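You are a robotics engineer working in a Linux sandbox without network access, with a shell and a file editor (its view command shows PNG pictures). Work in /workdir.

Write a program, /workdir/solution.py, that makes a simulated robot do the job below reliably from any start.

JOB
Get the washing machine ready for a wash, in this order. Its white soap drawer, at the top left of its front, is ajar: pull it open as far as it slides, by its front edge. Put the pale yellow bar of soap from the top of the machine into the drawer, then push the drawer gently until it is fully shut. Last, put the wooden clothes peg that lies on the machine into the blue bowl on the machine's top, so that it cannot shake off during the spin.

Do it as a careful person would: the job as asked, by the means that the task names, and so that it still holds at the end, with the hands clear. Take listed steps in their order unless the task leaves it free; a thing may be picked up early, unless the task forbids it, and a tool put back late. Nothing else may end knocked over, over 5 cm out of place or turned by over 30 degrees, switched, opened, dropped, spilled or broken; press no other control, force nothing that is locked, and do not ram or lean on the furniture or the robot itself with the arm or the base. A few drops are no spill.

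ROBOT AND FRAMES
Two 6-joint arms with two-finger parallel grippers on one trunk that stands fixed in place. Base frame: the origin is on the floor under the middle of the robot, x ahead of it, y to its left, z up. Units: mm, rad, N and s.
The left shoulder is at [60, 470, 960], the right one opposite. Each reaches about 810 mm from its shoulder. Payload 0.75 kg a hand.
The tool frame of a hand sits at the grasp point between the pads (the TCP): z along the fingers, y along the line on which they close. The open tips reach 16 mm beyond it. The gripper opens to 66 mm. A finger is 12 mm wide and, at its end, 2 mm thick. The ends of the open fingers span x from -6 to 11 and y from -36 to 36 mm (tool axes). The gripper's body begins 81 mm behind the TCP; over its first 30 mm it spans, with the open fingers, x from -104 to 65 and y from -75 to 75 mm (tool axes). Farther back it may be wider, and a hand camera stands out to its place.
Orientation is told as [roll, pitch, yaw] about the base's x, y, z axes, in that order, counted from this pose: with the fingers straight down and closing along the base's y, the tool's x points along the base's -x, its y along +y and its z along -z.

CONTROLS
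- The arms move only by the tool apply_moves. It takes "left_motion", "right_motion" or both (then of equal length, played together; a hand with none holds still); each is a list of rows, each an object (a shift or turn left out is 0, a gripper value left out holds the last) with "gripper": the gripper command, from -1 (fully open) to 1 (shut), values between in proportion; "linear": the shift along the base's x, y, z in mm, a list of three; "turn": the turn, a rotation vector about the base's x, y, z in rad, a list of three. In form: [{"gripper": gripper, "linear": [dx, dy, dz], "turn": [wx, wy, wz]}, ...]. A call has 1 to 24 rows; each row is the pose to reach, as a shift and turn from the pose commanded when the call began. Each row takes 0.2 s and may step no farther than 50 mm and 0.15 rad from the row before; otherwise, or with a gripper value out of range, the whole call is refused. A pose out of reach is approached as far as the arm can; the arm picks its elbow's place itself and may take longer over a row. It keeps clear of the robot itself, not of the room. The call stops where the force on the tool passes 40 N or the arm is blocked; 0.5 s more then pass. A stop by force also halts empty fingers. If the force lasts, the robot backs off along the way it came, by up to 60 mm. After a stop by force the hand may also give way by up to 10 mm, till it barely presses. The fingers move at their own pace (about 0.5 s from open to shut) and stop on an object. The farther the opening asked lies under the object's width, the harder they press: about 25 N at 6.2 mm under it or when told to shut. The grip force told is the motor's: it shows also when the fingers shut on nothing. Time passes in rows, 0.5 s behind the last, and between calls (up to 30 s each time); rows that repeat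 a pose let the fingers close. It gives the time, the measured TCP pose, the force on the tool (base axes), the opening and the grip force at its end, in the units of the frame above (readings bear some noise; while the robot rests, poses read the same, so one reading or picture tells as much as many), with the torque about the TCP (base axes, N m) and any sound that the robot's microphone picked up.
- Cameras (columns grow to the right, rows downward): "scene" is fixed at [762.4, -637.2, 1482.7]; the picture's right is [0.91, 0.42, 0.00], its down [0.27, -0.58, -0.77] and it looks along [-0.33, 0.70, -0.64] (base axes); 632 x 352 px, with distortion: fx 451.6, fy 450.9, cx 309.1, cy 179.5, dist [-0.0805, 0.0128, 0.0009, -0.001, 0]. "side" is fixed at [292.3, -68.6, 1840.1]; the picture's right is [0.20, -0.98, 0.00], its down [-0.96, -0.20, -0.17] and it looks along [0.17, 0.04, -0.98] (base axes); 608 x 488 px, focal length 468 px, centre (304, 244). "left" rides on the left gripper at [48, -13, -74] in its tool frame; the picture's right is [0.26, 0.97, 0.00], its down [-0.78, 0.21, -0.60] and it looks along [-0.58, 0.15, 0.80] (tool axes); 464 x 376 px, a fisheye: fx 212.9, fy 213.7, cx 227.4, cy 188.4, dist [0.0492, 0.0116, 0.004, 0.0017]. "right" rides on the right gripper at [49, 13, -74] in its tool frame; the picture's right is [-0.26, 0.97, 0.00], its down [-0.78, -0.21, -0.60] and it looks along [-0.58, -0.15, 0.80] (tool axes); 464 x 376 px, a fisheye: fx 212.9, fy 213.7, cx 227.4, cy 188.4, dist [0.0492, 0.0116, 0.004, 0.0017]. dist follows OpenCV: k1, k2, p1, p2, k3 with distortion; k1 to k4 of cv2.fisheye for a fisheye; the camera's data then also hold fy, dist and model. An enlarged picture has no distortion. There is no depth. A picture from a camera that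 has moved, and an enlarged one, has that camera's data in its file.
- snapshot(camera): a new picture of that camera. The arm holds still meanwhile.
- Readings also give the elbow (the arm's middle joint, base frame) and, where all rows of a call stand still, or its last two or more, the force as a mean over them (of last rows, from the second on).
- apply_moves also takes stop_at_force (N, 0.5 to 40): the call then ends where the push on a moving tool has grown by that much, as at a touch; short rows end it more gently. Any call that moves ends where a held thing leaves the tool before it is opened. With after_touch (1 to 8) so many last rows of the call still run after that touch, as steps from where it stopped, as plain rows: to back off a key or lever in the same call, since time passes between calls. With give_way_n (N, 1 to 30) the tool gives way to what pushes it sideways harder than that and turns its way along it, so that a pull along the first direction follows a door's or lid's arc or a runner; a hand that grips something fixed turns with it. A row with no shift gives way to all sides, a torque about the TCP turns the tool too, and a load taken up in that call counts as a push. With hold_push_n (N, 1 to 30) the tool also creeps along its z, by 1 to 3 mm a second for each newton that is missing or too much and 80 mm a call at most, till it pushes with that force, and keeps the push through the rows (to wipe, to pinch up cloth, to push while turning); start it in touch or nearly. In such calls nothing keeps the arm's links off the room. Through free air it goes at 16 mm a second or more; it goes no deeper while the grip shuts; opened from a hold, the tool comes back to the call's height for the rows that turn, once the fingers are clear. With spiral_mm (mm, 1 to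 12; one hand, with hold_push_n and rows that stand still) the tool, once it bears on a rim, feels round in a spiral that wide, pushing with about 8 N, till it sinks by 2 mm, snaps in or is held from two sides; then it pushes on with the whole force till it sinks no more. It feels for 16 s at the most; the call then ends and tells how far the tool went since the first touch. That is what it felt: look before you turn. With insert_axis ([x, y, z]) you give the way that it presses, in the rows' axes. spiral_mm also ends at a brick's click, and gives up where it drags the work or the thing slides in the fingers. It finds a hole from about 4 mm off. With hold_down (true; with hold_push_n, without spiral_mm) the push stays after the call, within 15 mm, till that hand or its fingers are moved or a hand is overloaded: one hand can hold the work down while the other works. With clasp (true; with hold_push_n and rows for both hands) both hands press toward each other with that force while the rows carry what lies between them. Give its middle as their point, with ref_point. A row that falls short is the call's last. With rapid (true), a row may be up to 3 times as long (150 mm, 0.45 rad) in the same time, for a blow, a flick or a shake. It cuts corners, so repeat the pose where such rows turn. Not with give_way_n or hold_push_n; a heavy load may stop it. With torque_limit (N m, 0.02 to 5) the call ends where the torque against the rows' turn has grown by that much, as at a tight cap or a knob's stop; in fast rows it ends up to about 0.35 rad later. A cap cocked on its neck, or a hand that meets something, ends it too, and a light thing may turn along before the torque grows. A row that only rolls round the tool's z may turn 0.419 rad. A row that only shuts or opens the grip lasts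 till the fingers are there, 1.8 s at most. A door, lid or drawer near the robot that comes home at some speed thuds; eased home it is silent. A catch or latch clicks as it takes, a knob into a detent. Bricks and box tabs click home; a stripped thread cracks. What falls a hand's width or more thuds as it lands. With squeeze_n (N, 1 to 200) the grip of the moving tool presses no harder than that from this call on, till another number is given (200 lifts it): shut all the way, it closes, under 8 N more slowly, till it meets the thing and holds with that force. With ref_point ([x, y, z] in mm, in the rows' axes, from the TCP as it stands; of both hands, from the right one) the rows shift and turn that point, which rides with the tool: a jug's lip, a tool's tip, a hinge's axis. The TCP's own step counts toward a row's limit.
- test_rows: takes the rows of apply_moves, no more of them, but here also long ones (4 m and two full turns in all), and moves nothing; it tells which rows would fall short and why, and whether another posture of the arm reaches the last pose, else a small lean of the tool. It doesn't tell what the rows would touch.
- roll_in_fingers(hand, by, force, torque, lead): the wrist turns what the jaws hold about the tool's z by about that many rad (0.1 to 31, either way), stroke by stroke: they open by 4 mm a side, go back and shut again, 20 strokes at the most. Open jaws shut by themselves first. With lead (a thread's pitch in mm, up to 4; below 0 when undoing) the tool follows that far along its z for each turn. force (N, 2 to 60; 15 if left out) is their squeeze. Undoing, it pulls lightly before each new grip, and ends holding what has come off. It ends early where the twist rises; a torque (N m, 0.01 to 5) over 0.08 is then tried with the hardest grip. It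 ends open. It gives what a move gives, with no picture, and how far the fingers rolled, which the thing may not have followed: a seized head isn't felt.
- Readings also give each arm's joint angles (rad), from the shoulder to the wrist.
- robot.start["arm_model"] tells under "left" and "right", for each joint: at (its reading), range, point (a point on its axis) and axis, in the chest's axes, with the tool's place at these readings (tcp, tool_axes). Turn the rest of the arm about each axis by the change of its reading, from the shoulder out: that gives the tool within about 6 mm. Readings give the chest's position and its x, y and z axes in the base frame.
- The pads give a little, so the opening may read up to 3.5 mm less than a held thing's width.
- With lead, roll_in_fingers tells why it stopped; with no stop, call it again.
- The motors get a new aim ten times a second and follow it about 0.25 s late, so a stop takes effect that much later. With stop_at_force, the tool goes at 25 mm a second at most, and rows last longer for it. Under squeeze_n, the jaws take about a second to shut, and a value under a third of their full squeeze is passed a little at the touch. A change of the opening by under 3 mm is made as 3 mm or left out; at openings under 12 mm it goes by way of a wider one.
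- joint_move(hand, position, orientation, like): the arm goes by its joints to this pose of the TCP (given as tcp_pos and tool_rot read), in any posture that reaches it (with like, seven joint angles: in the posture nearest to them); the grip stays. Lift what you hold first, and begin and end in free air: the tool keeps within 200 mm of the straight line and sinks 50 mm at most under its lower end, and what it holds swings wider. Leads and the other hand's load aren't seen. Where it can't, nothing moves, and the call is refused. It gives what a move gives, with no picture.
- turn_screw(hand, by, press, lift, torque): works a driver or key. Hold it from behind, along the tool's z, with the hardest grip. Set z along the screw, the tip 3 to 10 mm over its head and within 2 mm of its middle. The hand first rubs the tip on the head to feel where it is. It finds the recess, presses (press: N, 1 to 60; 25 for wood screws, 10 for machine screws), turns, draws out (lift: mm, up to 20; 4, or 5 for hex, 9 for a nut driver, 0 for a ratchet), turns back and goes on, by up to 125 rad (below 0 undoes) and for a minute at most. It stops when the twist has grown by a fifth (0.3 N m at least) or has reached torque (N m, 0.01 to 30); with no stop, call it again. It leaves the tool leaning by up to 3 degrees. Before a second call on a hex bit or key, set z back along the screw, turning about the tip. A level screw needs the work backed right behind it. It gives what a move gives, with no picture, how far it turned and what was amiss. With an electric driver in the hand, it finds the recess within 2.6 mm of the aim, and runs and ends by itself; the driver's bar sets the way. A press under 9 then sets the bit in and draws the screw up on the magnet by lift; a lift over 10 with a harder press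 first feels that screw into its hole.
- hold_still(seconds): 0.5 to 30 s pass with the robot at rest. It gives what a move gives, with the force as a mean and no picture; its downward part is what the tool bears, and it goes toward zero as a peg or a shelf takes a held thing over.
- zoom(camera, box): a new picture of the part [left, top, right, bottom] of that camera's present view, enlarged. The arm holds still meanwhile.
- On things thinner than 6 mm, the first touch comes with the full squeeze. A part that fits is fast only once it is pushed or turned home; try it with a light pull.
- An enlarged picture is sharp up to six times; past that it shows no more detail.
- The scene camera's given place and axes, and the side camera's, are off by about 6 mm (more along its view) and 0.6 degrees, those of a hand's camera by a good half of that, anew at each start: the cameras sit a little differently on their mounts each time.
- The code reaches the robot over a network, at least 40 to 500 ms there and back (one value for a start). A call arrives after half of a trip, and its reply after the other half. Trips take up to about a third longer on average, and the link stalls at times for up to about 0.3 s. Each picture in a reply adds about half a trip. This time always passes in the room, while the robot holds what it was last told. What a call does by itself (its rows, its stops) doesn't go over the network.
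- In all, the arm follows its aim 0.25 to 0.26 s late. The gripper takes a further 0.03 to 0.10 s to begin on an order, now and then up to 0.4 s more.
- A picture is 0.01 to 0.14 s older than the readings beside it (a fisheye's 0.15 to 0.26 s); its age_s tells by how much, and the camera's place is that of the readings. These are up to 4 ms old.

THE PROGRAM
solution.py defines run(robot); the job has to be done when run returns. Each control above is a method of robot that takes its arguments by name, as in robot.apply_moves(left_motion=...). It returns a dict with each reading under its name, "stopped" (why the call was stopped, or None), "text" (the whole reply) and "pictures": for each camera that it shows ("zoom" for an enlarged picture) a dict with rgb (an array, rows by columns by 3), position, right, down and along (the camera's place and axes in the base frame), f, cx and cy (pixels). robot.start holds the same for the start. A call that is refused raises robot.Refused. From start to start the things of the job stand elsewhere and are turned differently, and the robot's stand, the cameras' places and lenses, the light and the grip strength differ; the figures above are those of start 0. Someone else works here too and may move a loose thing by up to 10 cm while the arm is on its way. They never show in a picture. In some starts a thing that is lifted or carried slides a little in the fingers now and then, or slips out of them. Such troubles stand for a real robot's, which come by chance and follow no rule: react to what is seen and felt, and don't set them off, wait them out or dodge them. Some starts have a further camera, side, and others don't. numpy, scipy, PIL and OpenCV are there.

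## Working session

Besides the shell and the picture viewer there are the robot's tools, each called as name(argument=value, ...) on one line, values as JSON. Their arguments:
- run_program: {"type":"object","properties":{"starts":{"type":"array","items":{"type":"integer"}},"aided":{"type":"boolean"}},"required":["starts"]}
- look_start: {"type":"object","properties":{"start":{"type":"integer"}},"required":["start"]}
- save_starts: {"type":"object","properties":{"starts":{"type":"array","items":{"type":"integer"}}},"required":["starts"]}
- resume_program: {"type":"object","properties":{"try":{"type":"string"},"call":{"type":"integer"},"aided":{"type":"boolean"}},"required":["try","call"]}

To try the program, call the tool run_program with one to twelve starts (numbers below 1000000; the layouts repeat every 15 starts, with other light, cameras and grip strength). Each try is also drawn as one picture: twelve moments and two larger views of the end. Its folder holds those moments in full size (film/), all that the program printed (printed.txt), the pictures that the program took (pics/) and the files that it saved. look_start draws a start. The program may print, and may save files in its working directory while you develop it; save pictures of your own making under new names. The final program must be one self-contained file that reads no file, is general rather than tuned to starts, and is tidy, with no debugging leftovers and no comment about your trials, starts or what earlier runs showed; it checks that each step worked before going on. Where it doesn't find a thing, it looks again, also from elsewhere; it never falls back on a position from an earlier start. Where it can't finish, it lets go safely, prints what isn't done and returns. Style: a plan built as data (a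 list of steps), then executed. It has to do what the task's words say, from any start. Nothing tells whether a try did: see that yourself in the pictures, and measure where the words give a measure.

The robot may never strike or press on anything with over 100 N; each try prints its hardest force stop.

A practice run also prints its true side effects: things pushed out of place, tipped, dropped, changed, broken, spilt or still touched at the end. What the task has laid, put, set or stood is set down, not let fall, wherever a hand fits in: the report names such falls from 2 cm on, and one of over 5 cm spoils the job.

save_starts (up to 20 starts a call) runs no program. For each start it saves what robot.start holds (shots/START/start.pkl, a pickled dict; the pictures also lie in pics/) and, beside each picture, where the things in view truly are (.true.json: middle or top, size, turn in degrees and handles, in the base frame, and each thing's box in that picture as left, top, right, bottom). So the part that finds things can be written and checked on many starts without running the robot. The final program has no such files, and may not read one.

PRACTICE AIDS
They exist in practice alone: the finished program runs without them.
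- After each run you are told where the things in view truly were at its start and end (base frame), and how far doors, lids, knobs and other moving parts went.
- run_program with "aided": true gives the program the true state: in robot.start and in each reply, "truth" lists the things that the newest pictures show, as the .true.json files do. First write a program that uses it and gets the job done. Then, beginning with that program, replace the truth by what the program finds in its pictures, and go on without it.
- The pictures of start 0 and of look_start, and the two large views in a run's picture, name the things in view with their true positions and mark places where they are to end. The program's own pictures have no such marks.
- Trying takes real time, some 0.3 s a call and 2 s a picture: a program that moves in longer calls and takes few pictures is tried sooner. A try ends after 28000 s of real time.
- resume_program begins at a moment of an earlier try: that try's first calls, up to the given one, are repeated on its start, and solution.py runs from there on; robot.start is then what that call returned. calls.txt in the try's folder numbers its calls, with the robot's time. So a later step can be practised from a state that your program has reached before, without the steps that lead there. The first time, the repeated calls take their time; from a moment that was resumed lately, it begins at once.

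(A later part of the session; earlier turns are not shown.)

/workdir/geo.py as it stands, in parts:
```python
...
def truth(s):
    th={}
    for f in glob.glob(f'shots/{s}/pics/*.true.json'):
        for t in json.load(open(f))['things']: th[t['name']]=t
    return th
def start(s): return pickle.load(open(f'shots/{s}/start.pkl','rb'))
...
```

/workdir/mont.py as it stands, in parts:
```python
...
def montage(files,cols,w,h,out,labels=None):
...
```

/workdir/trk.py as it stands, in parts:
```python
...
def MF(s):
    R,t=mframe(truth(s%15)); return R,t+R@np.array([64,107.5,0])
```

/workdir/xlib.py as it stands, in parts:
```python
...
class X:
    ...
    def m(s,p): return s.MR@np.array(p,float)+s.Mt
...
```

```bash
cd /workdir; ls; cat geo.py kin.py
```

```text
ba1.py
body.py
geo.py
kin.py
mont.py
pics
runs
shots
solution.py
start0
summ.py
t1.py
t2.py
trk.py
view
xlib.py
import numpy as np, cv2, json, pickle, glob
from scipy.spatial.transform import Rotation as Rot
from scipy.optimize import least_squares
def loadpic(path):
    d=json.load(open(path.replace('.png','.json')))
    d={k:(np.array(v,float) if isinstance(v,list) else v) for k,v in d.items()}
    d['rgb']=cv2.imread(path)[:,:,::-1].copy()
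    return d
def camR(p):
    M=np.array([p['right'],p['down'],p['along']],float).T
    u,_,vt=np.linalg.svd(M); return u@vt
def proj_c(p,Q):
    Q=np.atleast_2d(Q); fy=p.get('fy',p['f']); m=p.get('model')
    if m=='fisheye':
        r=np.hypot(Q[:,0],Q[:,1])+1e-9; t=np.arctan2(r,Q[:,2]); k=p['dist']; t2=t*t
        s=t*(1+t2*(k[0]+t2*(k[1]+t2*(k[2]+t2*k[3]))))/r
        x,y=Q[:,0]*s,Q[:,1]*s
    else:
        x,y=Q[:,0]/Q[:,2],Q[:,1]/Q[:,2]
        if m=='radial':
            k1,k2,p1,p2,k3=p['dist']; r2=x*x+y*y; g=1+r2*(k1+r2*(k2+r2*k3))
            x,y=x*g+2*p1*x*y+p2*(r2+2*x*x), y*g+p1*(r2+2*y*y)+2*p2*x*y
    return np.stack([p['f']*x+p['cx'],fy*y+p['cy']],1)
def proj(p,P,R=None,t=None):
    R=camR(p) if R is None else R; t=p['position'] if t is None else t
    return proj_c(p,(np.atleast_2d(P)-t)@R)
def ray_c(p,uv):
    uv=np.atleast_2d(uv).astype(float); fy=p.get('fy',p['f']); m=p.get('model')
    x=(uv[:,0]-p['cx'])/p['f']; y=(uv[:,1]-p['cy'])/fy
    if m=='fisheye':
        d=np.hypot(x,y)+1e-9; t=d.copy(); k=p['dist']
        for _ in range(20):
            t2=t*t; t=d/(1+t2*(k[0]+t2*(k[1]+t2*(k[2]+t2*k[3]))))
        return np.stack([np.sin(t)*x/d,np.sin(t)*y/d,np.cos(t)],1)
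    if m=='radial':
        xy=cv2.undistortPoints(np.stack([x,y],1)[:,None],np.eye(3),np.array(p['dist'],float))[:,0]; x,y=xy.T
    v=np.stack([x,y,np.ones_like(x)],1); return v/np.linalg.norm(v,axis=1,keepdims=True)
def onplane(p,uv,z):
    d=ray_c(p,uv)@camR(p).T
    return p['position']+d*((z-p['position'][2])/d[:,2])[:,None]
def rectify(p,z,x0,x1,y0,y1,s,T=None):
    xs=np.arange(x1,x0,-s); ys=np.arange(y1,y0,-s)
    X,Y=np.meshgrid(xs,ys,indexing='ij'); P=np.stack([X.ravel(),Y.ravel(),np.full(X.size,float(z))],1)
    if T is not None: P=P@T[0].T+T[1]
    uv=proj(p,P).astype(np.float32).reshape(X.shape+(2,))
    return cv2.remap(p['rgb'],uv[...,0],uv[...,1],cv2.INTER_LINEAR)
def truth(s):
    th={}
    for f in glob.glob(f'shots/{s}/pics/*.true.json'):
        for t in json.load(open(f))['things']: th[t['name']]=t
    return th
def start(s): return pickle.load(open(f'shots/{s}/start.pkl','rb'))
def Rz(a): return Rot.from_rotvec([0,0,a]).as_matrix()
def mframe(th):
    "frame with origin under the drawer's handle when 40 open (z=0), x into the machine"
    d=th['washing machine soap drawer']; a=np.arctan2(-d['axis'][1],-d['axis'][0])
    R=Rz(a); h=np.array(d['handles'][0]); h[2]=0
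    return R,h+R@np.array([d['now']-40,0,0])
def grid(im,s=2,step=20,x0=0,y0=0):
    im=cv2.resize(np.ascontiguousarray(im),None,fx=s,fy=s,interpolation=cv2.INTER_CUBIC)
    for x in range(0,im.shape[1]//s,step):
        cv2.line(im,(int((x+.5)*s),0),(int((x+.5)*s),8),(0,255,0),1)
        if x%(2*step)==0: cv2.putText(im,str(x+x0),(x*s-10,20),0,.4,(0,255,0),1)
    for y in range(0,im.shape[0]//s,step):
        cv2.line(im,(0,int((y+.5)*s)),(8,int((y+.5)*s)),(0,255,0),1)
        if y%(2*step)==0: cv2.putText(im,str(y+y0),(10,y*s+4),0,.4,(0,255,0),1)
    return im
def save(path,rgb): cv2.imwrite(path,np.ascontiguousarray(rgb[:,:,::-1]))
import numpy as np
from scipy.spatial.transform import Rotation as Rot
R0=np.diag([-1.,1,-1])
def rv(v): return Rot.from_rotvec(np.array(v,float)).as_matrix()
def Rz(a): return rv([0,0,a])
def Ry(a): return rv([0,a,0])
SG={'left':-1,'right':1}
def sh(h): return np.array([60,-470*SG[h],960.])
def fk(h,q):
    s=SG[h]; B=Rz(s*q[0]); F=B@Ry(q[1]+q[2]); R=F@Rz(s*q[3])@Ry(q[4])@Rz(s*q[5])
    return sh(h)+B@Ry(q[1])@np.array([60,0,300.])+F[:,2]*300+R[:,2]*200,R
def ik(h,p,R):
    s=SG[h]; w=p-200*R[:,2]-sh(h); yaw=np.arctan2(w[1],w[0]); r=np.hypot(w[0],w[1]); d=np.linalg.norm(w); L=np.hypot(60,300); a0=np.arctan2(60,300)
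    bend=np.arccos(np.clip((d*d-L*L-9e4)/(2*L*300),-1,1)); up=np.arctan2(r,w[2])-np.arctan2(300*np.sin(bend),L+300*np.cos(bend))
    M=(Rz(yaw)@Ry(up+bend)).T@R
    return np.array([s*yaw,up-a0,bend+a0,s*np.arctan2(M[1,2],M[0,2]),np.arccos(M[2,2]),s*np.arctan2(M[2,1],-M[2,0])])
def jac(h,q):
    p,R=fk(h,q); J=[]
    for i in range(6):
        p2,R2=fk(h,q+np.eye(6)[i]*1e-5); J.append(np.r_[(p2-p)/1e3,Rot.from_matrix(R2@R.T).as_rotvec()]/1e-5)
    return np.array(J).T
def qm(st,h): return np.delete(np.array(st[h+'_joint angles']),2)
def tool(st,h): return np.array(st[h+'_tcp_pos'],float),Rot.from_euler('xyz',st[h+'_tool_rot']).as_matrix()@R0
```

```bash
cd /workdir; cat trk.py xlib.py mont.py summ.py; cat body.py
```

```text
from geo import *
from scipy.ndimage import map_coordinates
R0=np.diag([-1.,1,-1])
def rv(v): return Rot.from_rotvec(np.array(v,float)).as_matrix()
PAR=dict(pf=-2.0,pb=16.5,pl=-2.5,pr=-213,pt=821,pz=727,hf=-27.5,hl=-47.5,hr=-167.5,ht=762,hb=740,tz=825,wl=-24,wr=-197.5,wt=812,D=580,W=595,dl=210,bx=16)
def boxes(d,g=PAR):
    # lo, hi, radius, use edges, dark
    return [([0,-g['W'],g['tz']],[g['D'],0,850],4,1),
     ([g['pf']-d,g['pr'],g['pz']],[g['pb']-d,g['pl'],g['pt']],4,1),
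     ([g['hf']-d,g['hr'],g['hb']],[g['pf']-d+1,g['hl'],g['ht']],1,1),
     ([g['bx'],-g['W']+1,10],[g['D'],-1,g['tz']],3,0),
     ([g['pb']-d,g['wr'],735],[g['bx'],g['wl'],g['wt']],0,2),
     ([-40,-520,200],[g['bx'],-75,660],0,0),([-15,-320,750],[5,-265,802],0,0),([0,-594,727],[20,-215,822],0,0)]
def hit(o,D,lo,hi):
    with np.errstate(divide='ignore',invalid='ignore'):
        a=(np.array(lo)-o)/D; b=(np.array(hi)-o)/D
    t0=np.minimum(a,b).max(1); t1=np.maximum(a,b).min(1)
    return np.where((t1>t0)&(t1>0),t0,np.inf)
def edges(o,d,g=PAR):
    B=boxes(d,g); P=[];T=[];N=[];I=[]
    for bi,(lo,hi,r,use) in enumerate(B):
        if use!=1: continue
        lo=np.array(lo,float)+r; hi=np.array(hi,float)-r
        for a in range(3):
            b,c=(a+1)%3,(a+2)%3
            for sb in (-1,1):
                for sc in (-1,1):
                    q=np.zeros(3); q[b]=hi[b] if sb>0 else lo[b]; q[c]=hi[c] if sc>0 else lo[c]
                    if (sb*(o[b]-q[b])>0)==(sc*(o[c]-q[c])>0): continue
                    if bi==0 and a==1 and q[0]>100: continue
                    ts=[];t=lo[a]+2
                    while t<hi[a]-2:
                        ts.append(t); q[a]=t; t+=max(2,np.linalg.norm(q-o)*.025)
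                    if not ts: continue
                    Q=np.tile(q,(len(ts),1)); Q[:,a]=ts; e=np.eye(3)[a]
                    n=np.cross(e,Q[0]-o); n/=np.linalg.norm(n)
                    if n[b]*sb+n[c]*sc<0: n=-n
                    P.append(Q+r*n); T.append(np.tile(e,(len(ts),1))); N.append(np.tile(n,(len(ts),1))); I+=[bi]*len(ts)
    P,T,N,I=np.vstack(P),np.vstack(T),np.vstack(N),np.array(I)
    dist=np.linalg.norm(P-o,axis=1)
    D=P+N*(dist*.012)[:,None]-o; D2=P-N*.3-o
    H=np.array([hit(o,D,b[0],b[1]) for b in B]); H[I,np.arange(len(I))]=np.inf
    H2=np.array([hit(o,D2,b[0],b[1]) for b in B]); H2[I,np.arange(len(I))]=np.inf
    first=H.argmin(0); t=H.min(0)
    Q=o+D*np.where(np.isfinite(t),t,0)[:,None]
    gap=(first==4)&(Q[:,2]>g['wt']-.1)&(t>1)
    ok=(H2.min(0)>1)&(~np.isfinite(t)|gap)
    return P[ok],T[ok],N[ok],np.where(gap[ok],I[ok]+10,I[ok])
def tool(st,h): return Rot.from_euler('xyz',st[h+'_tool_rot']).as_matrix()@R0, np.array(st[h+'_tcp_pos'],float)
def fingermask(pic,Rt,pt,opening,grow=10):
    m=np.zeros(pic['rgb'].shape[:2],np.uint8)
    for sg in (-1,1):
        for s0,s1 in ((0,20),(20,40),(40,55),(55,70),(70,100)):
            V=[]
            for s in np.linspace(s0,s1,4):
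                w=min(4+.38*s,29)
                for x in np.linspace(-w,w,5):
                    for y in (0,min(2+.38*s,25)): V.append([x,sg*(opening/2+y),16-s])
            uv=proj(pic,np.array(V)@Rt.T+pt); cv2.fillConvexPoly(m,cv2.convexHull(uv.astype(np.int32)),1)
    H,W=m.shape; yy,xx=np.mgrid[:H,:W]
    m[np.hypot(xx-pic['cx'],yy-pic['cy'])>pic['f']*1.1]=1
    m=cv2.dilate(m,cv2.getStructuringElement(2,(2*grow+1,2*grow+1)))
    return m>0
def samp(im,uv): return map_coordinates(im,[uv[...,1],uv[...,0]],order=1,mode='nearest')
def fit(pic,R,t,d,mask,g=PAR,sig=(15,15,15,.07,.07,.07),stages=(40,30,20,12,8,5,3,3,3),piv=None,vis=None,ret=False):
    rgb=pic['rgb'].astype(np.float32); B=rgb.min(2); white=np.percentile(B[~mask],90)
    B=cv2.GaussianBlur(B/white,(0,0),.7); bad=mask.astype(np.float32); bad[:2]=bad[-2:]=1; bad[:,:2]=bad[:,-2:]=1
    R0_,t0=R,t; x=np.zeros(6); piv=t if piv is None else piv
    def pose(x): Q=rv(x[3:]); return Q@R0_, piv+Q@(t0-piv)+x[:3]
    for L in stages:
        R,t=pose(x); P,T,N,I=edges(t,d,g)
        uv=proj(pic,P,R,t); tv=proj(pic,P+T*.5,R,t)-uv; n=np.stack([-tv[:,1],tv[:,0]],1); n/=np.linalg.norm(n,axis=1,keepdims=True)
        n*=np.sign(((proj(pic,P+N*.5,R,t)-uv)*n).sum(1))[:,None]
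        k=max(1,min(6,L//4)); s=np.arange(-L-k,L+k+.01,.5); S=uv[:,None]+s[None,:,None]*n[:,None]
        V=samp(B,S); Bd=samp(bad,S)>0
        C=np.c_[np.zeros(len(V)),np.cumsum(V,1)]; CB=np.c_[np.zeros(len(V)),np.cumsum(Bd,1)]; K=2*k; idx=np.arange(K,len(s)-K)
        G=((C[:,idx]-C[:,idx-K])-(C[:,idx+K+1]-C[:,idx+1]))/K; G[(CB[:,idx+K+1]-CB[:,idx-K])>0]=0
        j=(G*np.exp(-.5*(s[idx]/L)**2)).argmax(1); ar=np.arange(len(j)); gm=G[ar,j]; jj=np.clip(j,1,len(idx)-2)
        a,b,c=G[ar,jj-1],G[ar,jj],G[ar,jj+1]; off=s[idx][jj]+.5*np.clip(.5*(a-c)/np.minimum(a-2*b+c,-1e-6),-1,1)
        vis_=~Bd[:,len(s)//2]
        ok=(gm>.06)&(j==jj)&(a>0)&(c>0); tgt=(uv+off[:,None]*n)[ok]; Pn,nn=P[ok],n[ok]; w=np.minimum(gm[ok]/.2,1)
        sc=max(.5,L/5)
        for it in range(5):
            f=lambda x:((proj(pic,Pn,*pose(x))-tgt)*nn).sum(1)
            r=f(x); J=np.stack([(f(x+np.eye(6)[i]*e)-r)/e for i,e in enumerate([.01]*3+[1e-4]*3)],1)
            W=w/(1+(r/sc)**2)/(sc*3)**2; A=J.T@(J*W[:,None])+np.diag(1/np.array(sig)**2)
            x=x-np.linalg.solve(A,J.T@(W*r)+x/np.array(sig)**2)
    r=f(x); R,t=pose(x)
    if vis is not None:
        im=cv2.resize(pic['rgb'],None,fx=2,fy=2); im[cv2.resize(mask.astype(np.uint8),None,fx=2,fy=2)>0]//=2
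        for p in proj(pic,P,R,t)[vis_]: cv2.circle(im,(int(p[0]*2+1),int(p[1]*2+1)),2,(255,0,0),-1)
        for p in tgt[abs(r)<1]: cv2.circle(im,(int(p[0]*2+1),int(p[1]*2+1)),2,(0,255,0),-1)
        vis.append(im[:,:,::-1].copy())
    if ret: return R,t,Pn,tgt,nn,I[ok],r
    return R,t,x,(abs(r)<1).sum(),vis_.sum(),np.sqrt(np.diag(np.linalg.inv(A)))
def MF(s):
    R,t=mframe(truth(s%15)); return R,t+R@np.array([64,107.5,0])
import numpy as np, cv2, pickle, time, os, sys
from scipy.spatial.transform import Rotation as Rot
R0=np.diag([-1.,1,-1])
def rv(v): return Rot.from_rotvec(np.array(v,float)).as_matrix()
def Rz(a): return rv([0,0,a])
class X:
    def __init__(s,robot):
        s.r=robot; s.st=dict(robot.start); s.log=[]; s.n=0
        s.th={t['name']:t for t in robot.start.get('truth',[])}
        d=s.th.get('washing machine soap drawer')
        if d:
            a=np.arctan2(-d['axis'][1],-d['axis'][0]); s.a=a; s.MR=Rz(a)
            h=np.array(d['handles'][0],float); h[2]=0; s.Mt=h+s.MR@np.array([64+d['now']-40,107.5,0])
    def m(s,p): return s.MR@np.array(p,float)+s.Mt
    def upd(s,r,what):
        s.n+=1
        s.st.update({k:v for k,v in r.items() if k!='pictures'})
        for t in r.get('truth',[]): s.th[t['name']]=t
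        s.log.append((what,{k:v for k,v in s.st.items() if k not in('pictures',)},r.get('pictures',{})))
        return r
    def pose(s,h):
        return np.array(s.st[h+'_tcp_pos'],float), Rot.from_euler('xyz',s.st[h+'_tool_rot']).as_matrix()@R0
    def show(s,h,tag=''):
        st=s.st; print(s.n,tag,'t',st['t'],'p',st[h+'_tcp_pos'],'r',st[h+'_tool_rot'],'F',st[h+'_force'],'o',st[h+'_opening'],'gf',st[h+'_grasp_force'],'q',st[h+'_joint angles'],'STOP' if st['stopped'] else '',st['stopped'] or '')
    def rel(s,h,d,w=(0,0,0),g=None,step=35,rstep=.12,tag='',hold=0,**k):
        d=np.array(d,float); w=np.array(w,float)
        n=int(max(1,np.ceil(np.linalg.norm(d)/step),np.ceil(np.linalg.norm(w)/rstep)))
        i=0
        while i<n:
            m=min(24-hold,n-i)
            rows=[{'linear':list(map(float,d*(j+1)/n)),'turn':list(map(float,w*(j+1)/n))} for j in range(m)]
            rows+=[dict(rows[-1]) for _ in range(hold)]
            if g is not None:
                for r in rows: r['gripper']=float(g)
            r=s.upd(s.r.apply_moves(**{h+'_motion':rows},**k),('move',h,d*m/n,w*m/n,g,k)); i+=m
            if r['stopped']: break
        s.show(h,tag); return r
    def to(s,h,p,R,it=1,**k):
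        for _ in range(it):
            p0,Rc=s.pose(h)
            r=s.rel(h,np.array(p)-p0,Rot.from_matrix(R@Rc.T).as_rotvec(),**k)
            p0,Rc=s.pose(h); print('     err',np.round(p0-p,1),np.round(np.degrees(Rot.from_matrix(Rc@R.T).as_rotvec()),1))
        return r
    def snap(s,c): return s.upd(s.r.snapshot(camera=c),('snap',c))['pictures'][c]
    def zoom(s,c,P,mm):
        p=s.r.start['pictures'][c]; d=np.array(P)-p['position']; z=d@p['along']
        u=p['f']*(d@p['right'])/z+p['cx']; v=p['f']*(d@p['down'])/z+p['cy']; hh=p['f']*mm/z; H,W=p['rgb'].shape[:2]; hw=hh*W/H
        u=np.clip(u,hw,W-hw); v=np.clip(v,hh,H-hh)
        return s.upd(s.r.zoom(camera=c,box=[int(u-hw),int(v-hh),int(u+hw),int(v+hh)]),('zoom',c))['pictures']['zoom']
    def save(s): pickle.dump(s.log,open('log.pkl','wb'))
def servo(x,h,p,R,tol=1.5,n=5,cap=12,**k):
    show=x.show; x.show=lambda *a,**k:None
    for i in range(n):
        p0,Rc=x.pose(h); d=np.array(p)-p0; w=Rot.from_matrix(R@Rc.T).as_rotvec()
        if i and np.linalg.norm(d)<tol and np.linalg.norm(w)<.02: break
        r=x.rel(h,d,w,**k)
        if r['stopped']: break
    x.show=show; p0,Rc=x.pose(h); x.show(h,f'servo {i} err {np.round(p0-p,1)}')
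import cv2,numpy as np,sys
def montage(files,cols,w,h,out,labels=None):
    ims=[]
    for i,f in enumerate(files):
        im=cv2.imread(f) if isinstance(f,str) else f
        if im is None: im=np.zeros((h,w,3),np.uint8)
        s=min(w/im.shape[1],h/im.shape[0])
        im=cv2.resize(im,None,fx=s,fy=s,interpolation=cv2.INTER_AREA if s<1 else cv2.INTER_CUBIC)
        c=np.zeros((h,w,3),np.uint8); c[:im.shape[0],:im.shape[1]]=im[:h,:w]
        if labels: cv2.putText(c,str(labels[i]),(4,16),0,0.55,(0,255,0),2)
        ims.append(c)
    while len(ims)%cols: ims.append(np.zeros((h,w,3),np.uint8))
    cv2.imwrite(out,np.vstack([np.hstack(ims[i:i+cols]) for i in range(0,len(ims),cols)]))
import pickle,json,glob,sys
for s in map(int,sys.argv[1:]):
    d=pickle.load(open(f'shots/{s}/start.pkl','rb'))
    th={}
    for f in glob.glob(f'shots/{s}/pics/*.true.json'):
        for t in json.load(open(f))['things']: th[t['name']]=t
    print('==',s,list(d['pictures']), d['left_tcp_pos'], d['right_tcp_pos'], d['chest position'], d['pictures']['scene']['position'],d['pictures']['scene']['rgb'].shape, d['pictures']['left']['rgb'].shape)
    for n,t in th.items():
        print('   ',n,{k:v for k,v in t.items() if k not in('name','box','moves','tilt','pivot')})
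def run(robot):
    x=X(robot); h='left'; x.show=lambda *a,**k:None
    np.set_printoptions(suppress=True,linewidth=200)
    f=lambda v:' '.join(f'{int(round(a*1e3)):4d}' for a in v)
    try:
        for P,R in (([400,100,980],Rz(-1.2)@R0),([600,60,940],rv([-.35,-.45,0])@Rz(-.6)@R0)):
            x.to(h,np.array(P,float),R,it=1)
            r=x.rel(h,[0,0,30],step=3,stop_at_force=.5); print(r['stopped'])
            if not r['stopped']: r=x.rel(h,[0,0,-30],step=3,stop_at_force=.5); print(r['stopped'])
            c=ik(h,*x.pose(h)); print('q',np.round(c,2),x.st['left_joint angles'])
            x.rel(h,[0,0,0]); print('rest',f(ik(h,*x.pose(h))-c))
            for j,seq in ((1,[1]*6+[-1]*9+[1]*8),(2,[1]*5+[-1]*7+[1]*6),(4,[1]*3+[-1]*4+[1]*3),(0,[1]*3+[-1]*4+[1]*3),(3,[1]*4+[-1]*6+[1]*5)):
                out=[];ta=[]
                for sgn in seq:
                    p0,Ra=fk(h,c); c=c+np.eye(6)[j]*sgn*.01; p1,Rb=fk(h,c)
                    x.rel(h,p1-p0,Rot.from_matrix(Rb@Ra.T).as_rotvec()); e=qm(x.st,h)-c; out.append(e)
                out=np.array(out); print('joint',j,'\n  ',f(np.array(seq)*.01))
                for k in (0,1,2,3,4):
                    if k==j or np.ptp(out[:,k])>.005: print(f'e{k}',f(out[:,k]))
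    finally: x.save()
```

```bash
cd /workdir; python -c "
from mont import *
montage([f'shots/{s}/pics/000_scene.png' for s in range(15)],4,480,300,'view/a.png',list(range(15)))
montage([f'shots/{s}/pics/000_side.png' for s in range(15)],5,400,320,'view/b.png',list(range(15)))
"; python summ.py 0 1 | cut -c1-330; ls shots/0/pics
```

```text
== 0 ['scene', 'right', 'left', 'side'] [272.6, 99.7, 1089.6] [278.2, -82.0, 1114.3] [0.1, -0.2, 959.9] [ 762.4 -637.2 1482.7] (352, 632, 3) (376, 464, 3)
    washing machine soap drawer {'centre': [557.0, 56.0, 770.0], 'handles': [[452.0, 60.0, 751.0]], 'axis': [-1.0, 0.0, 0.0], 'now': 40.0, 'shut_open': [0.0, 200.0]}
    home-made soap bar {'centre': [643.0, 101.0, 867.0], 'size': [70.0, 50.0, 35.0], 'yaw': -54.0, 'foot_top_z': [850.0, 885.0]}
    clothes peg {'centre': [569.0, -83.0, 855.0], 'size': [72.0, 12.0, 10.0], 'yaw': 77.0, 'foot_top_z': [850.0, 860.0]}
    bowl {'centre': [694.0, -84.0, 877.0], 'size': [140.0, 140.0, 53.0], 'yaw': -35.0, 'foot_top_z': [850.0, 903.0]}
    washing machine program dial {'centre': [506.0, -125.0, 776.0], 'handles': [[504.0, -125.0, 776.0]], 'axis': [1.0, 0.0, 0.0], 'now': -0.0, 'shut_open': [0.0, 315.0]}
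== 1 ['scene', 'right', 'left', 'side'] [303.6, 183.2, 1089.7] [273.3, -97.9, 1089.1] [-0.1, -0.0, 960.0] [ 929.1 -176.4 1615.2] (352, 632, 3) (376, 464, 3)
    washing machine soap drawer {'centre': [461.0, 44.0, 770.0], 'handles': [[383.0, -27.0, 751.0]], 'axis': [-0.71, -0.71, 0.0], 'now': 40.0, 'shut_open': [0.0, 200.0]}
    home-made soap bar {'centre': [580.0, 98.0, 867.0], 'size': [70.0, 50.0, 35.0], 'yaw': -37.0, 'foot_top_z': [850.0, 885.0]}
    clothes peg {'centre': [586.0, 176.0, 855.0], 'size': [72.0, 12.0, 10.0], 'yaw': 124.0, 'foot_top_z': [850.0, 860.0]}
    bowl {'centre': [649.0, -17.0, 877.0], 'size': [140.0, 140.0, 53.0], 'yaw': 53.0, 'foot_top_z': [850.0, 903.0]}
    washing machine program dial {'centre': [552.0, -120.0, 776.0], 'handles': [[551.0, -121.0, 776.0]], 'axis': [0.71, 0.71, 0.0], 'now': -0.0, 'shut_open': [0.0, 315.0]}
000_left.json
000_left.png
000_left.true.json
000_right.json
000_right.png
000_right.true.json
000_scene.json
000_scene.png
000_scene.true.json
000_side.json
000_side.png
000_side.true.json
```

View /workdir/view/a.png

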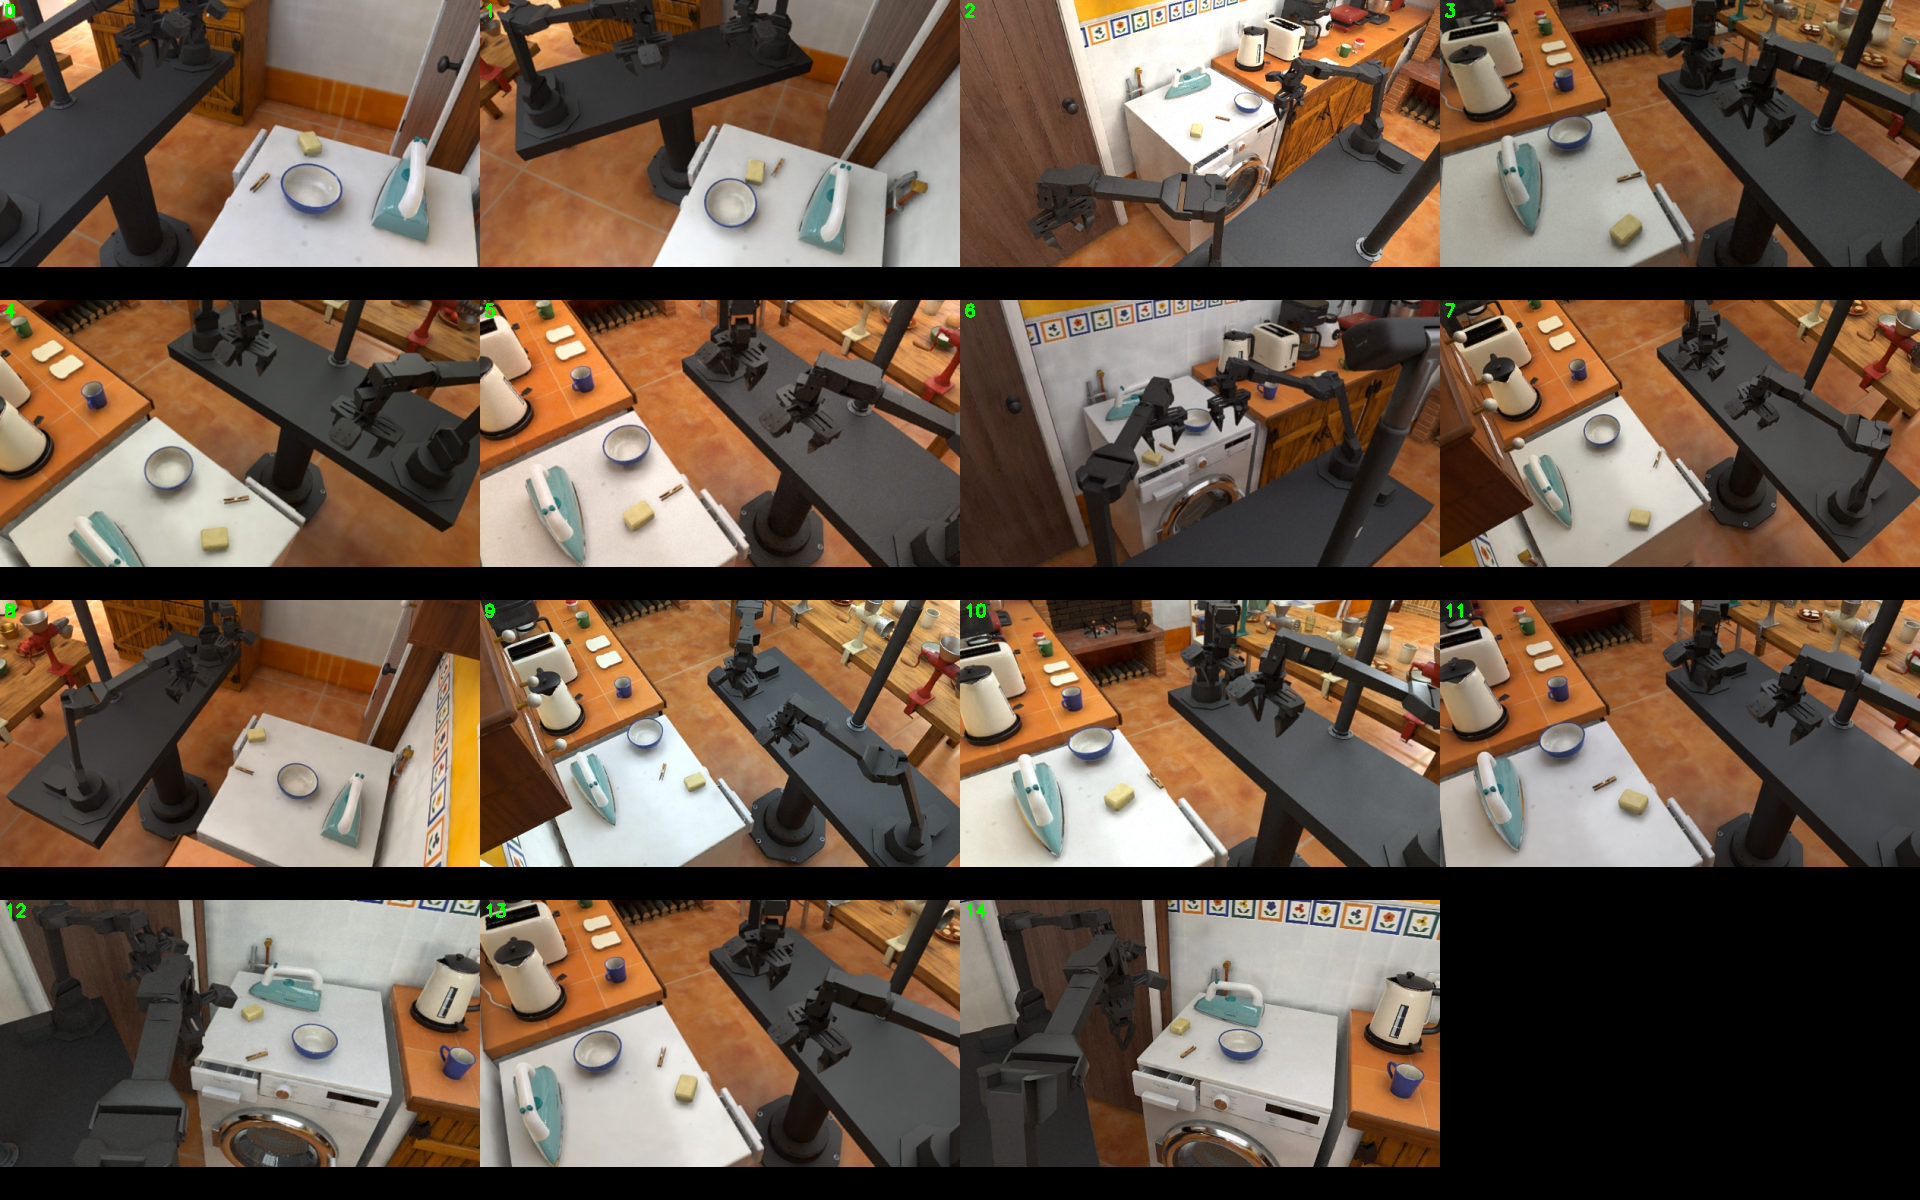

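View /workdir/view/b.png

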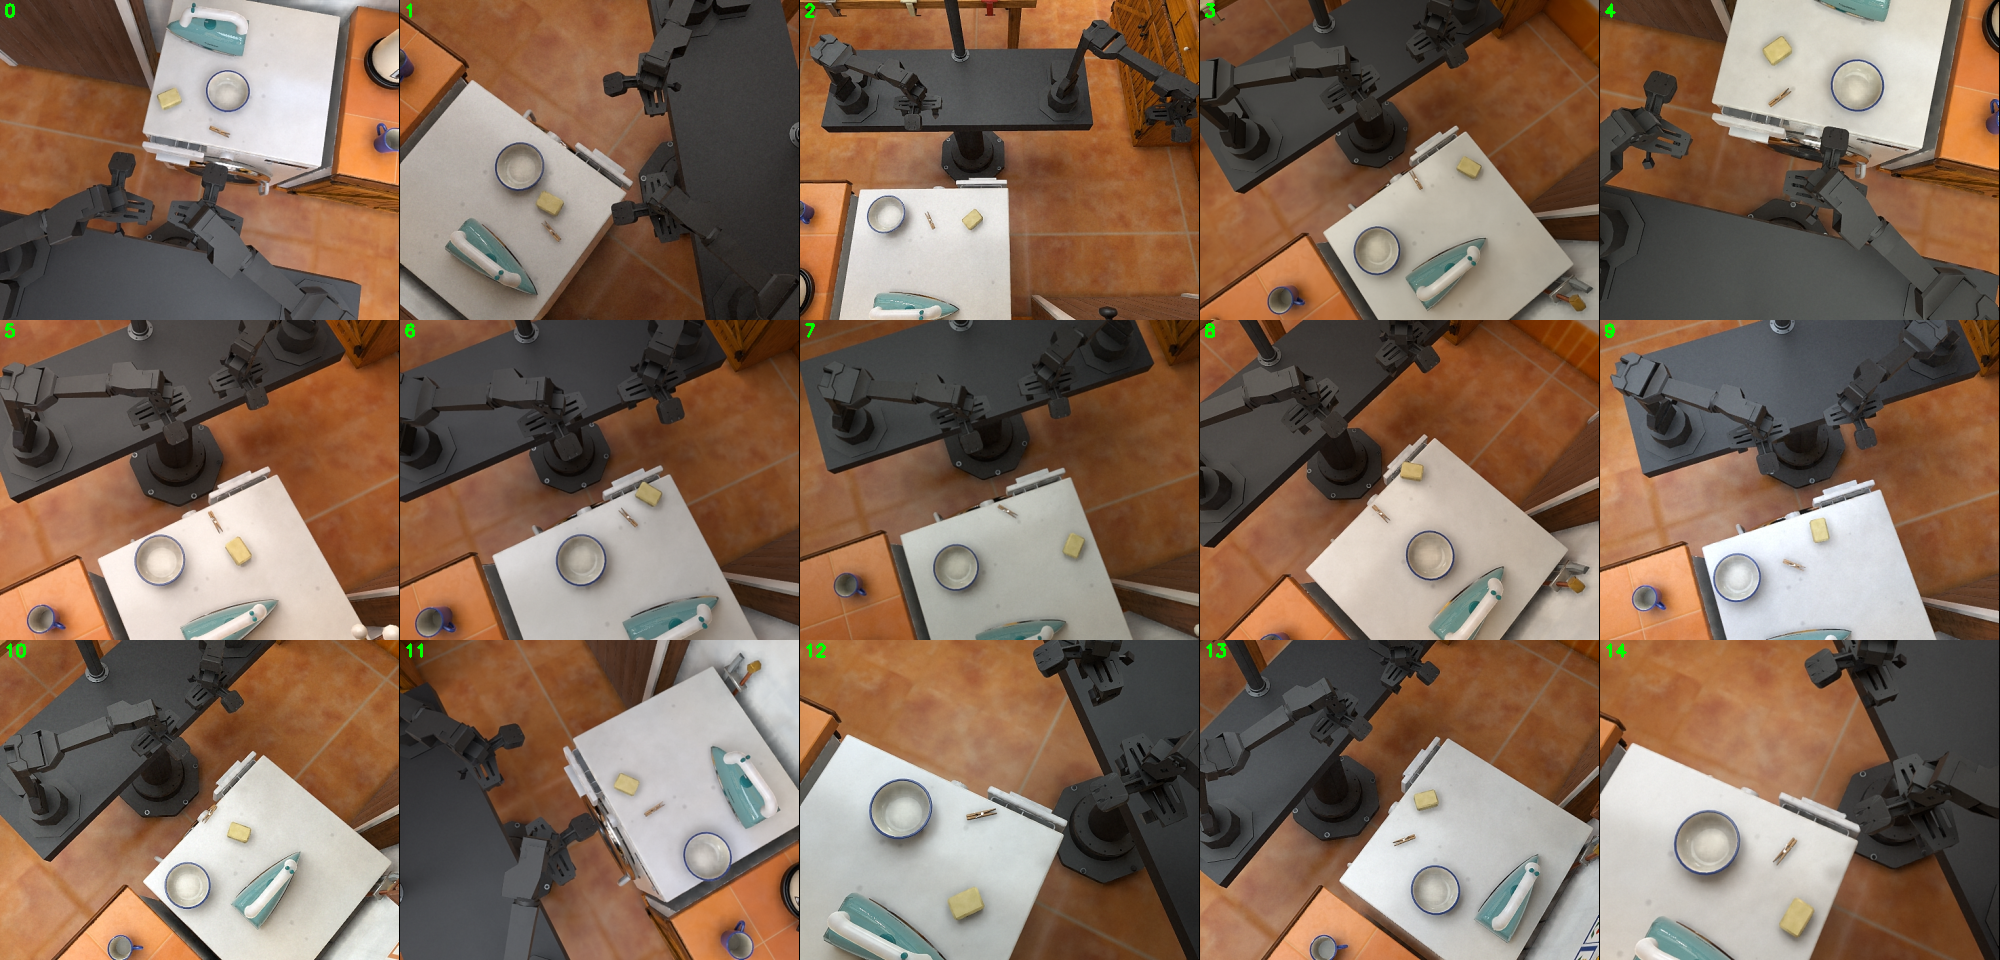

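```bash
cd /workdir; python -c "
from trk import *
for s in range(15):
    th=truth(s); R,t=MF(s); yaw=np.degrees(np.arctan2(R[1,0],R[0,0])); st=start(s)
    o=f'{s:2d} yaw {yaw:3.0f} corner {t[:2].round()} '
    for n in ('home-made soap bar','clothes peg','bowl'):
        c=np.array(th[n]['centre']); m=(c-t)@R
        o+=f'| {n[-4:]} b{c[:2]} m{m[:2].round()} {th[n][\"yaw\"]:4.0f} '
    print(o, st['left_tcp_pos'], st['right_tcp_pos'])
"
python -c "
from mont import *
fs=[];L=[]
for s in (0,1,2,3,6,12):
    for h in ('left','right'): fs.append(f'/workdir/shots/{s}/pics/000_{h}.png'); L.append(f'{s} {h}')
montage(fs,4,464,376,'view/a.png',L)
"
```

```text
 0 yaw   0 corner [516. 168.] |  bar b[643. 101.] m[127. -66.]  -54 |  peg b[569. -83.] m[  53. -250.]   77 | bowl b[694. -84.] m[ 178. -252.]  -35  [272.6, 99.7, 1089.6] [278.2, -82.0, 1114.3]
 1 yaw  45 corner [352.  94.] |  bar b[580.  98.] m[ 164. -158.]  -37 |  peg b[586. 176.] m[ 223. -108.]  124 | bowl b[649. -17.] m[ 131. -289.]   53  [303.6, 183.2, 1089.7] [273.3, -97.9, 1089.1]
 2 yaw   0 corner [466. 218.] |  bar b[597.  79.] m[ 131. -138.]  131 |  peg b[597. -86.] m[ 131. -304.]   28 | bowl b[ 578. -241.] m[ 112. -458.]  -16  [309.8, 735.9, 1075.5] [277.4, -84.4, 1088.6]
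 3 yaw   0 corner [466. 168.] |  bar b[579.  87.] m[113. -80.]   23 |  peg b[508. -80.] m[  42. -248.]   -6 | bowl b[ 617. -312.] m[ 151. -480.] -174  [262.5, 123.8, 1089.5] [262.5, -123.4, 1089.7]
 4 yaw   0 corner [466. 268.] |  bar b[645. 119.] m[ 179. -148.]  -41 |  peg b[521.  85.] m[  55. -182.]  140 | bowl b[ 587. -114.] m[ 121. -382.] -146  [317.7, 272.7, 1090.8] [282.8, -64.5, 1088.8]
 5 yaw   0 corner [466. 168.] |  bar b[629. -51.] m[ 163. -218.]    7 |  peg b[521. -71.] m[  55. -238.] -178 | bowl b[ 558. -264.] m[  92. -432.]   63  [270.9, 104.0, 1089.7] [270.9, -104.7, 1110.7]
 6 yaw   0 corner [466. 218.] |  bar b[501. 123.] m[ 35. -94.] -146 |  peg b[538.  38.] m[  72. -180.]   19 | bowl b[ 591. -140.] m[ 125. -358.]  125  [309.0, 173.3, 1089.7] [285.2, -52.3, 1088.6]
 7 yaw   0 corner [466. 168.] |  bar b[684.  93.] m[218. -74.]  -44 |  peg b[509. -70.] m[  43. -238.] -140 | bowl b[ 626. -281.] m[ 160. -448.]  118  [265.5, 117.1, 1130.4] [266.3, -114.6, 1131.8]
 8 yaw   0 corner [466. 168.] |  bar b[498.  20.] m[  32. -148.] -148 |  peg b[ 518. -147.] m[  52. -314.]  179 | bowl b[ 715. -141.] m[ 249. -308.]   43  [311.6, 168.5, 1089.9] [272.8, -99.9, 1089.3]
 9 yaw   0 corner [466. 118.] |  bar b[ 535. -112.] m[  69. -230.]   -6 |  peg b[ 611. -220.] m[ 145. -338.] -130 | bowl b[ 594. -392.] m[ 128. -510.] -174  [287.5, 40.2, 1088.7] [288.1, -206.4, 1119.4]
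10 yaw   0 corner [466. 168.] |  bar b[ 591. -102.] m[ 125. -270.]   23 |  peg b[ 477. -119.] m[  11. -286.]   96 | bowl b[ 586. -340.] m[ 120. -508.] -158  [278.1, 82.8, 1089.2] [265.4, -117.6, 1089.3]
11 yaw   0 corner [516. 168.] |  bar b[592. -58.] m[  76. -226.]  -54 |  peg b[ 632. -167.] m[ 116. -334.] -176 | bowl b[ 685. -366.] m[ 169. -534.] -109  [273.1, 98.4, 1089.0] [311.8, -167.2, 1089.5]
12 yaw  45 corner [352.  94.] |  bar b[618. 173.] m[ 244. -132.]    5 |  peg b[522. -11.] m[  46. -194.]   -6 | bowl b[692. -72.] m[ 123. -358.]  -77  [267.3, 114.3, 1089.9] [261.4, -126.4, 1090.0]
13 yaw   0 corner [466. 218.] |  bar b[540. -18.] m[  74. -236.]   51 |  peg b[ 558. -162.] m[  92. -380.]   57 | bowl b[ 723. -240.] m[ 257. -458.] -176  [311.5, 169.5, 1090.0] [278.2, -83.9, 1112.5]
14 yaw  45 corner [352. 165.] |  bar b[544. 276.] m[214. -57.] -143 |  peg b[518. 132.] m[  94. -141.] -150 | bowl b[670.  62.] m[ 152. -298.] -146  [298.7, 190.2, 1089.6] [282.1, -65.5, 1089.0]
```

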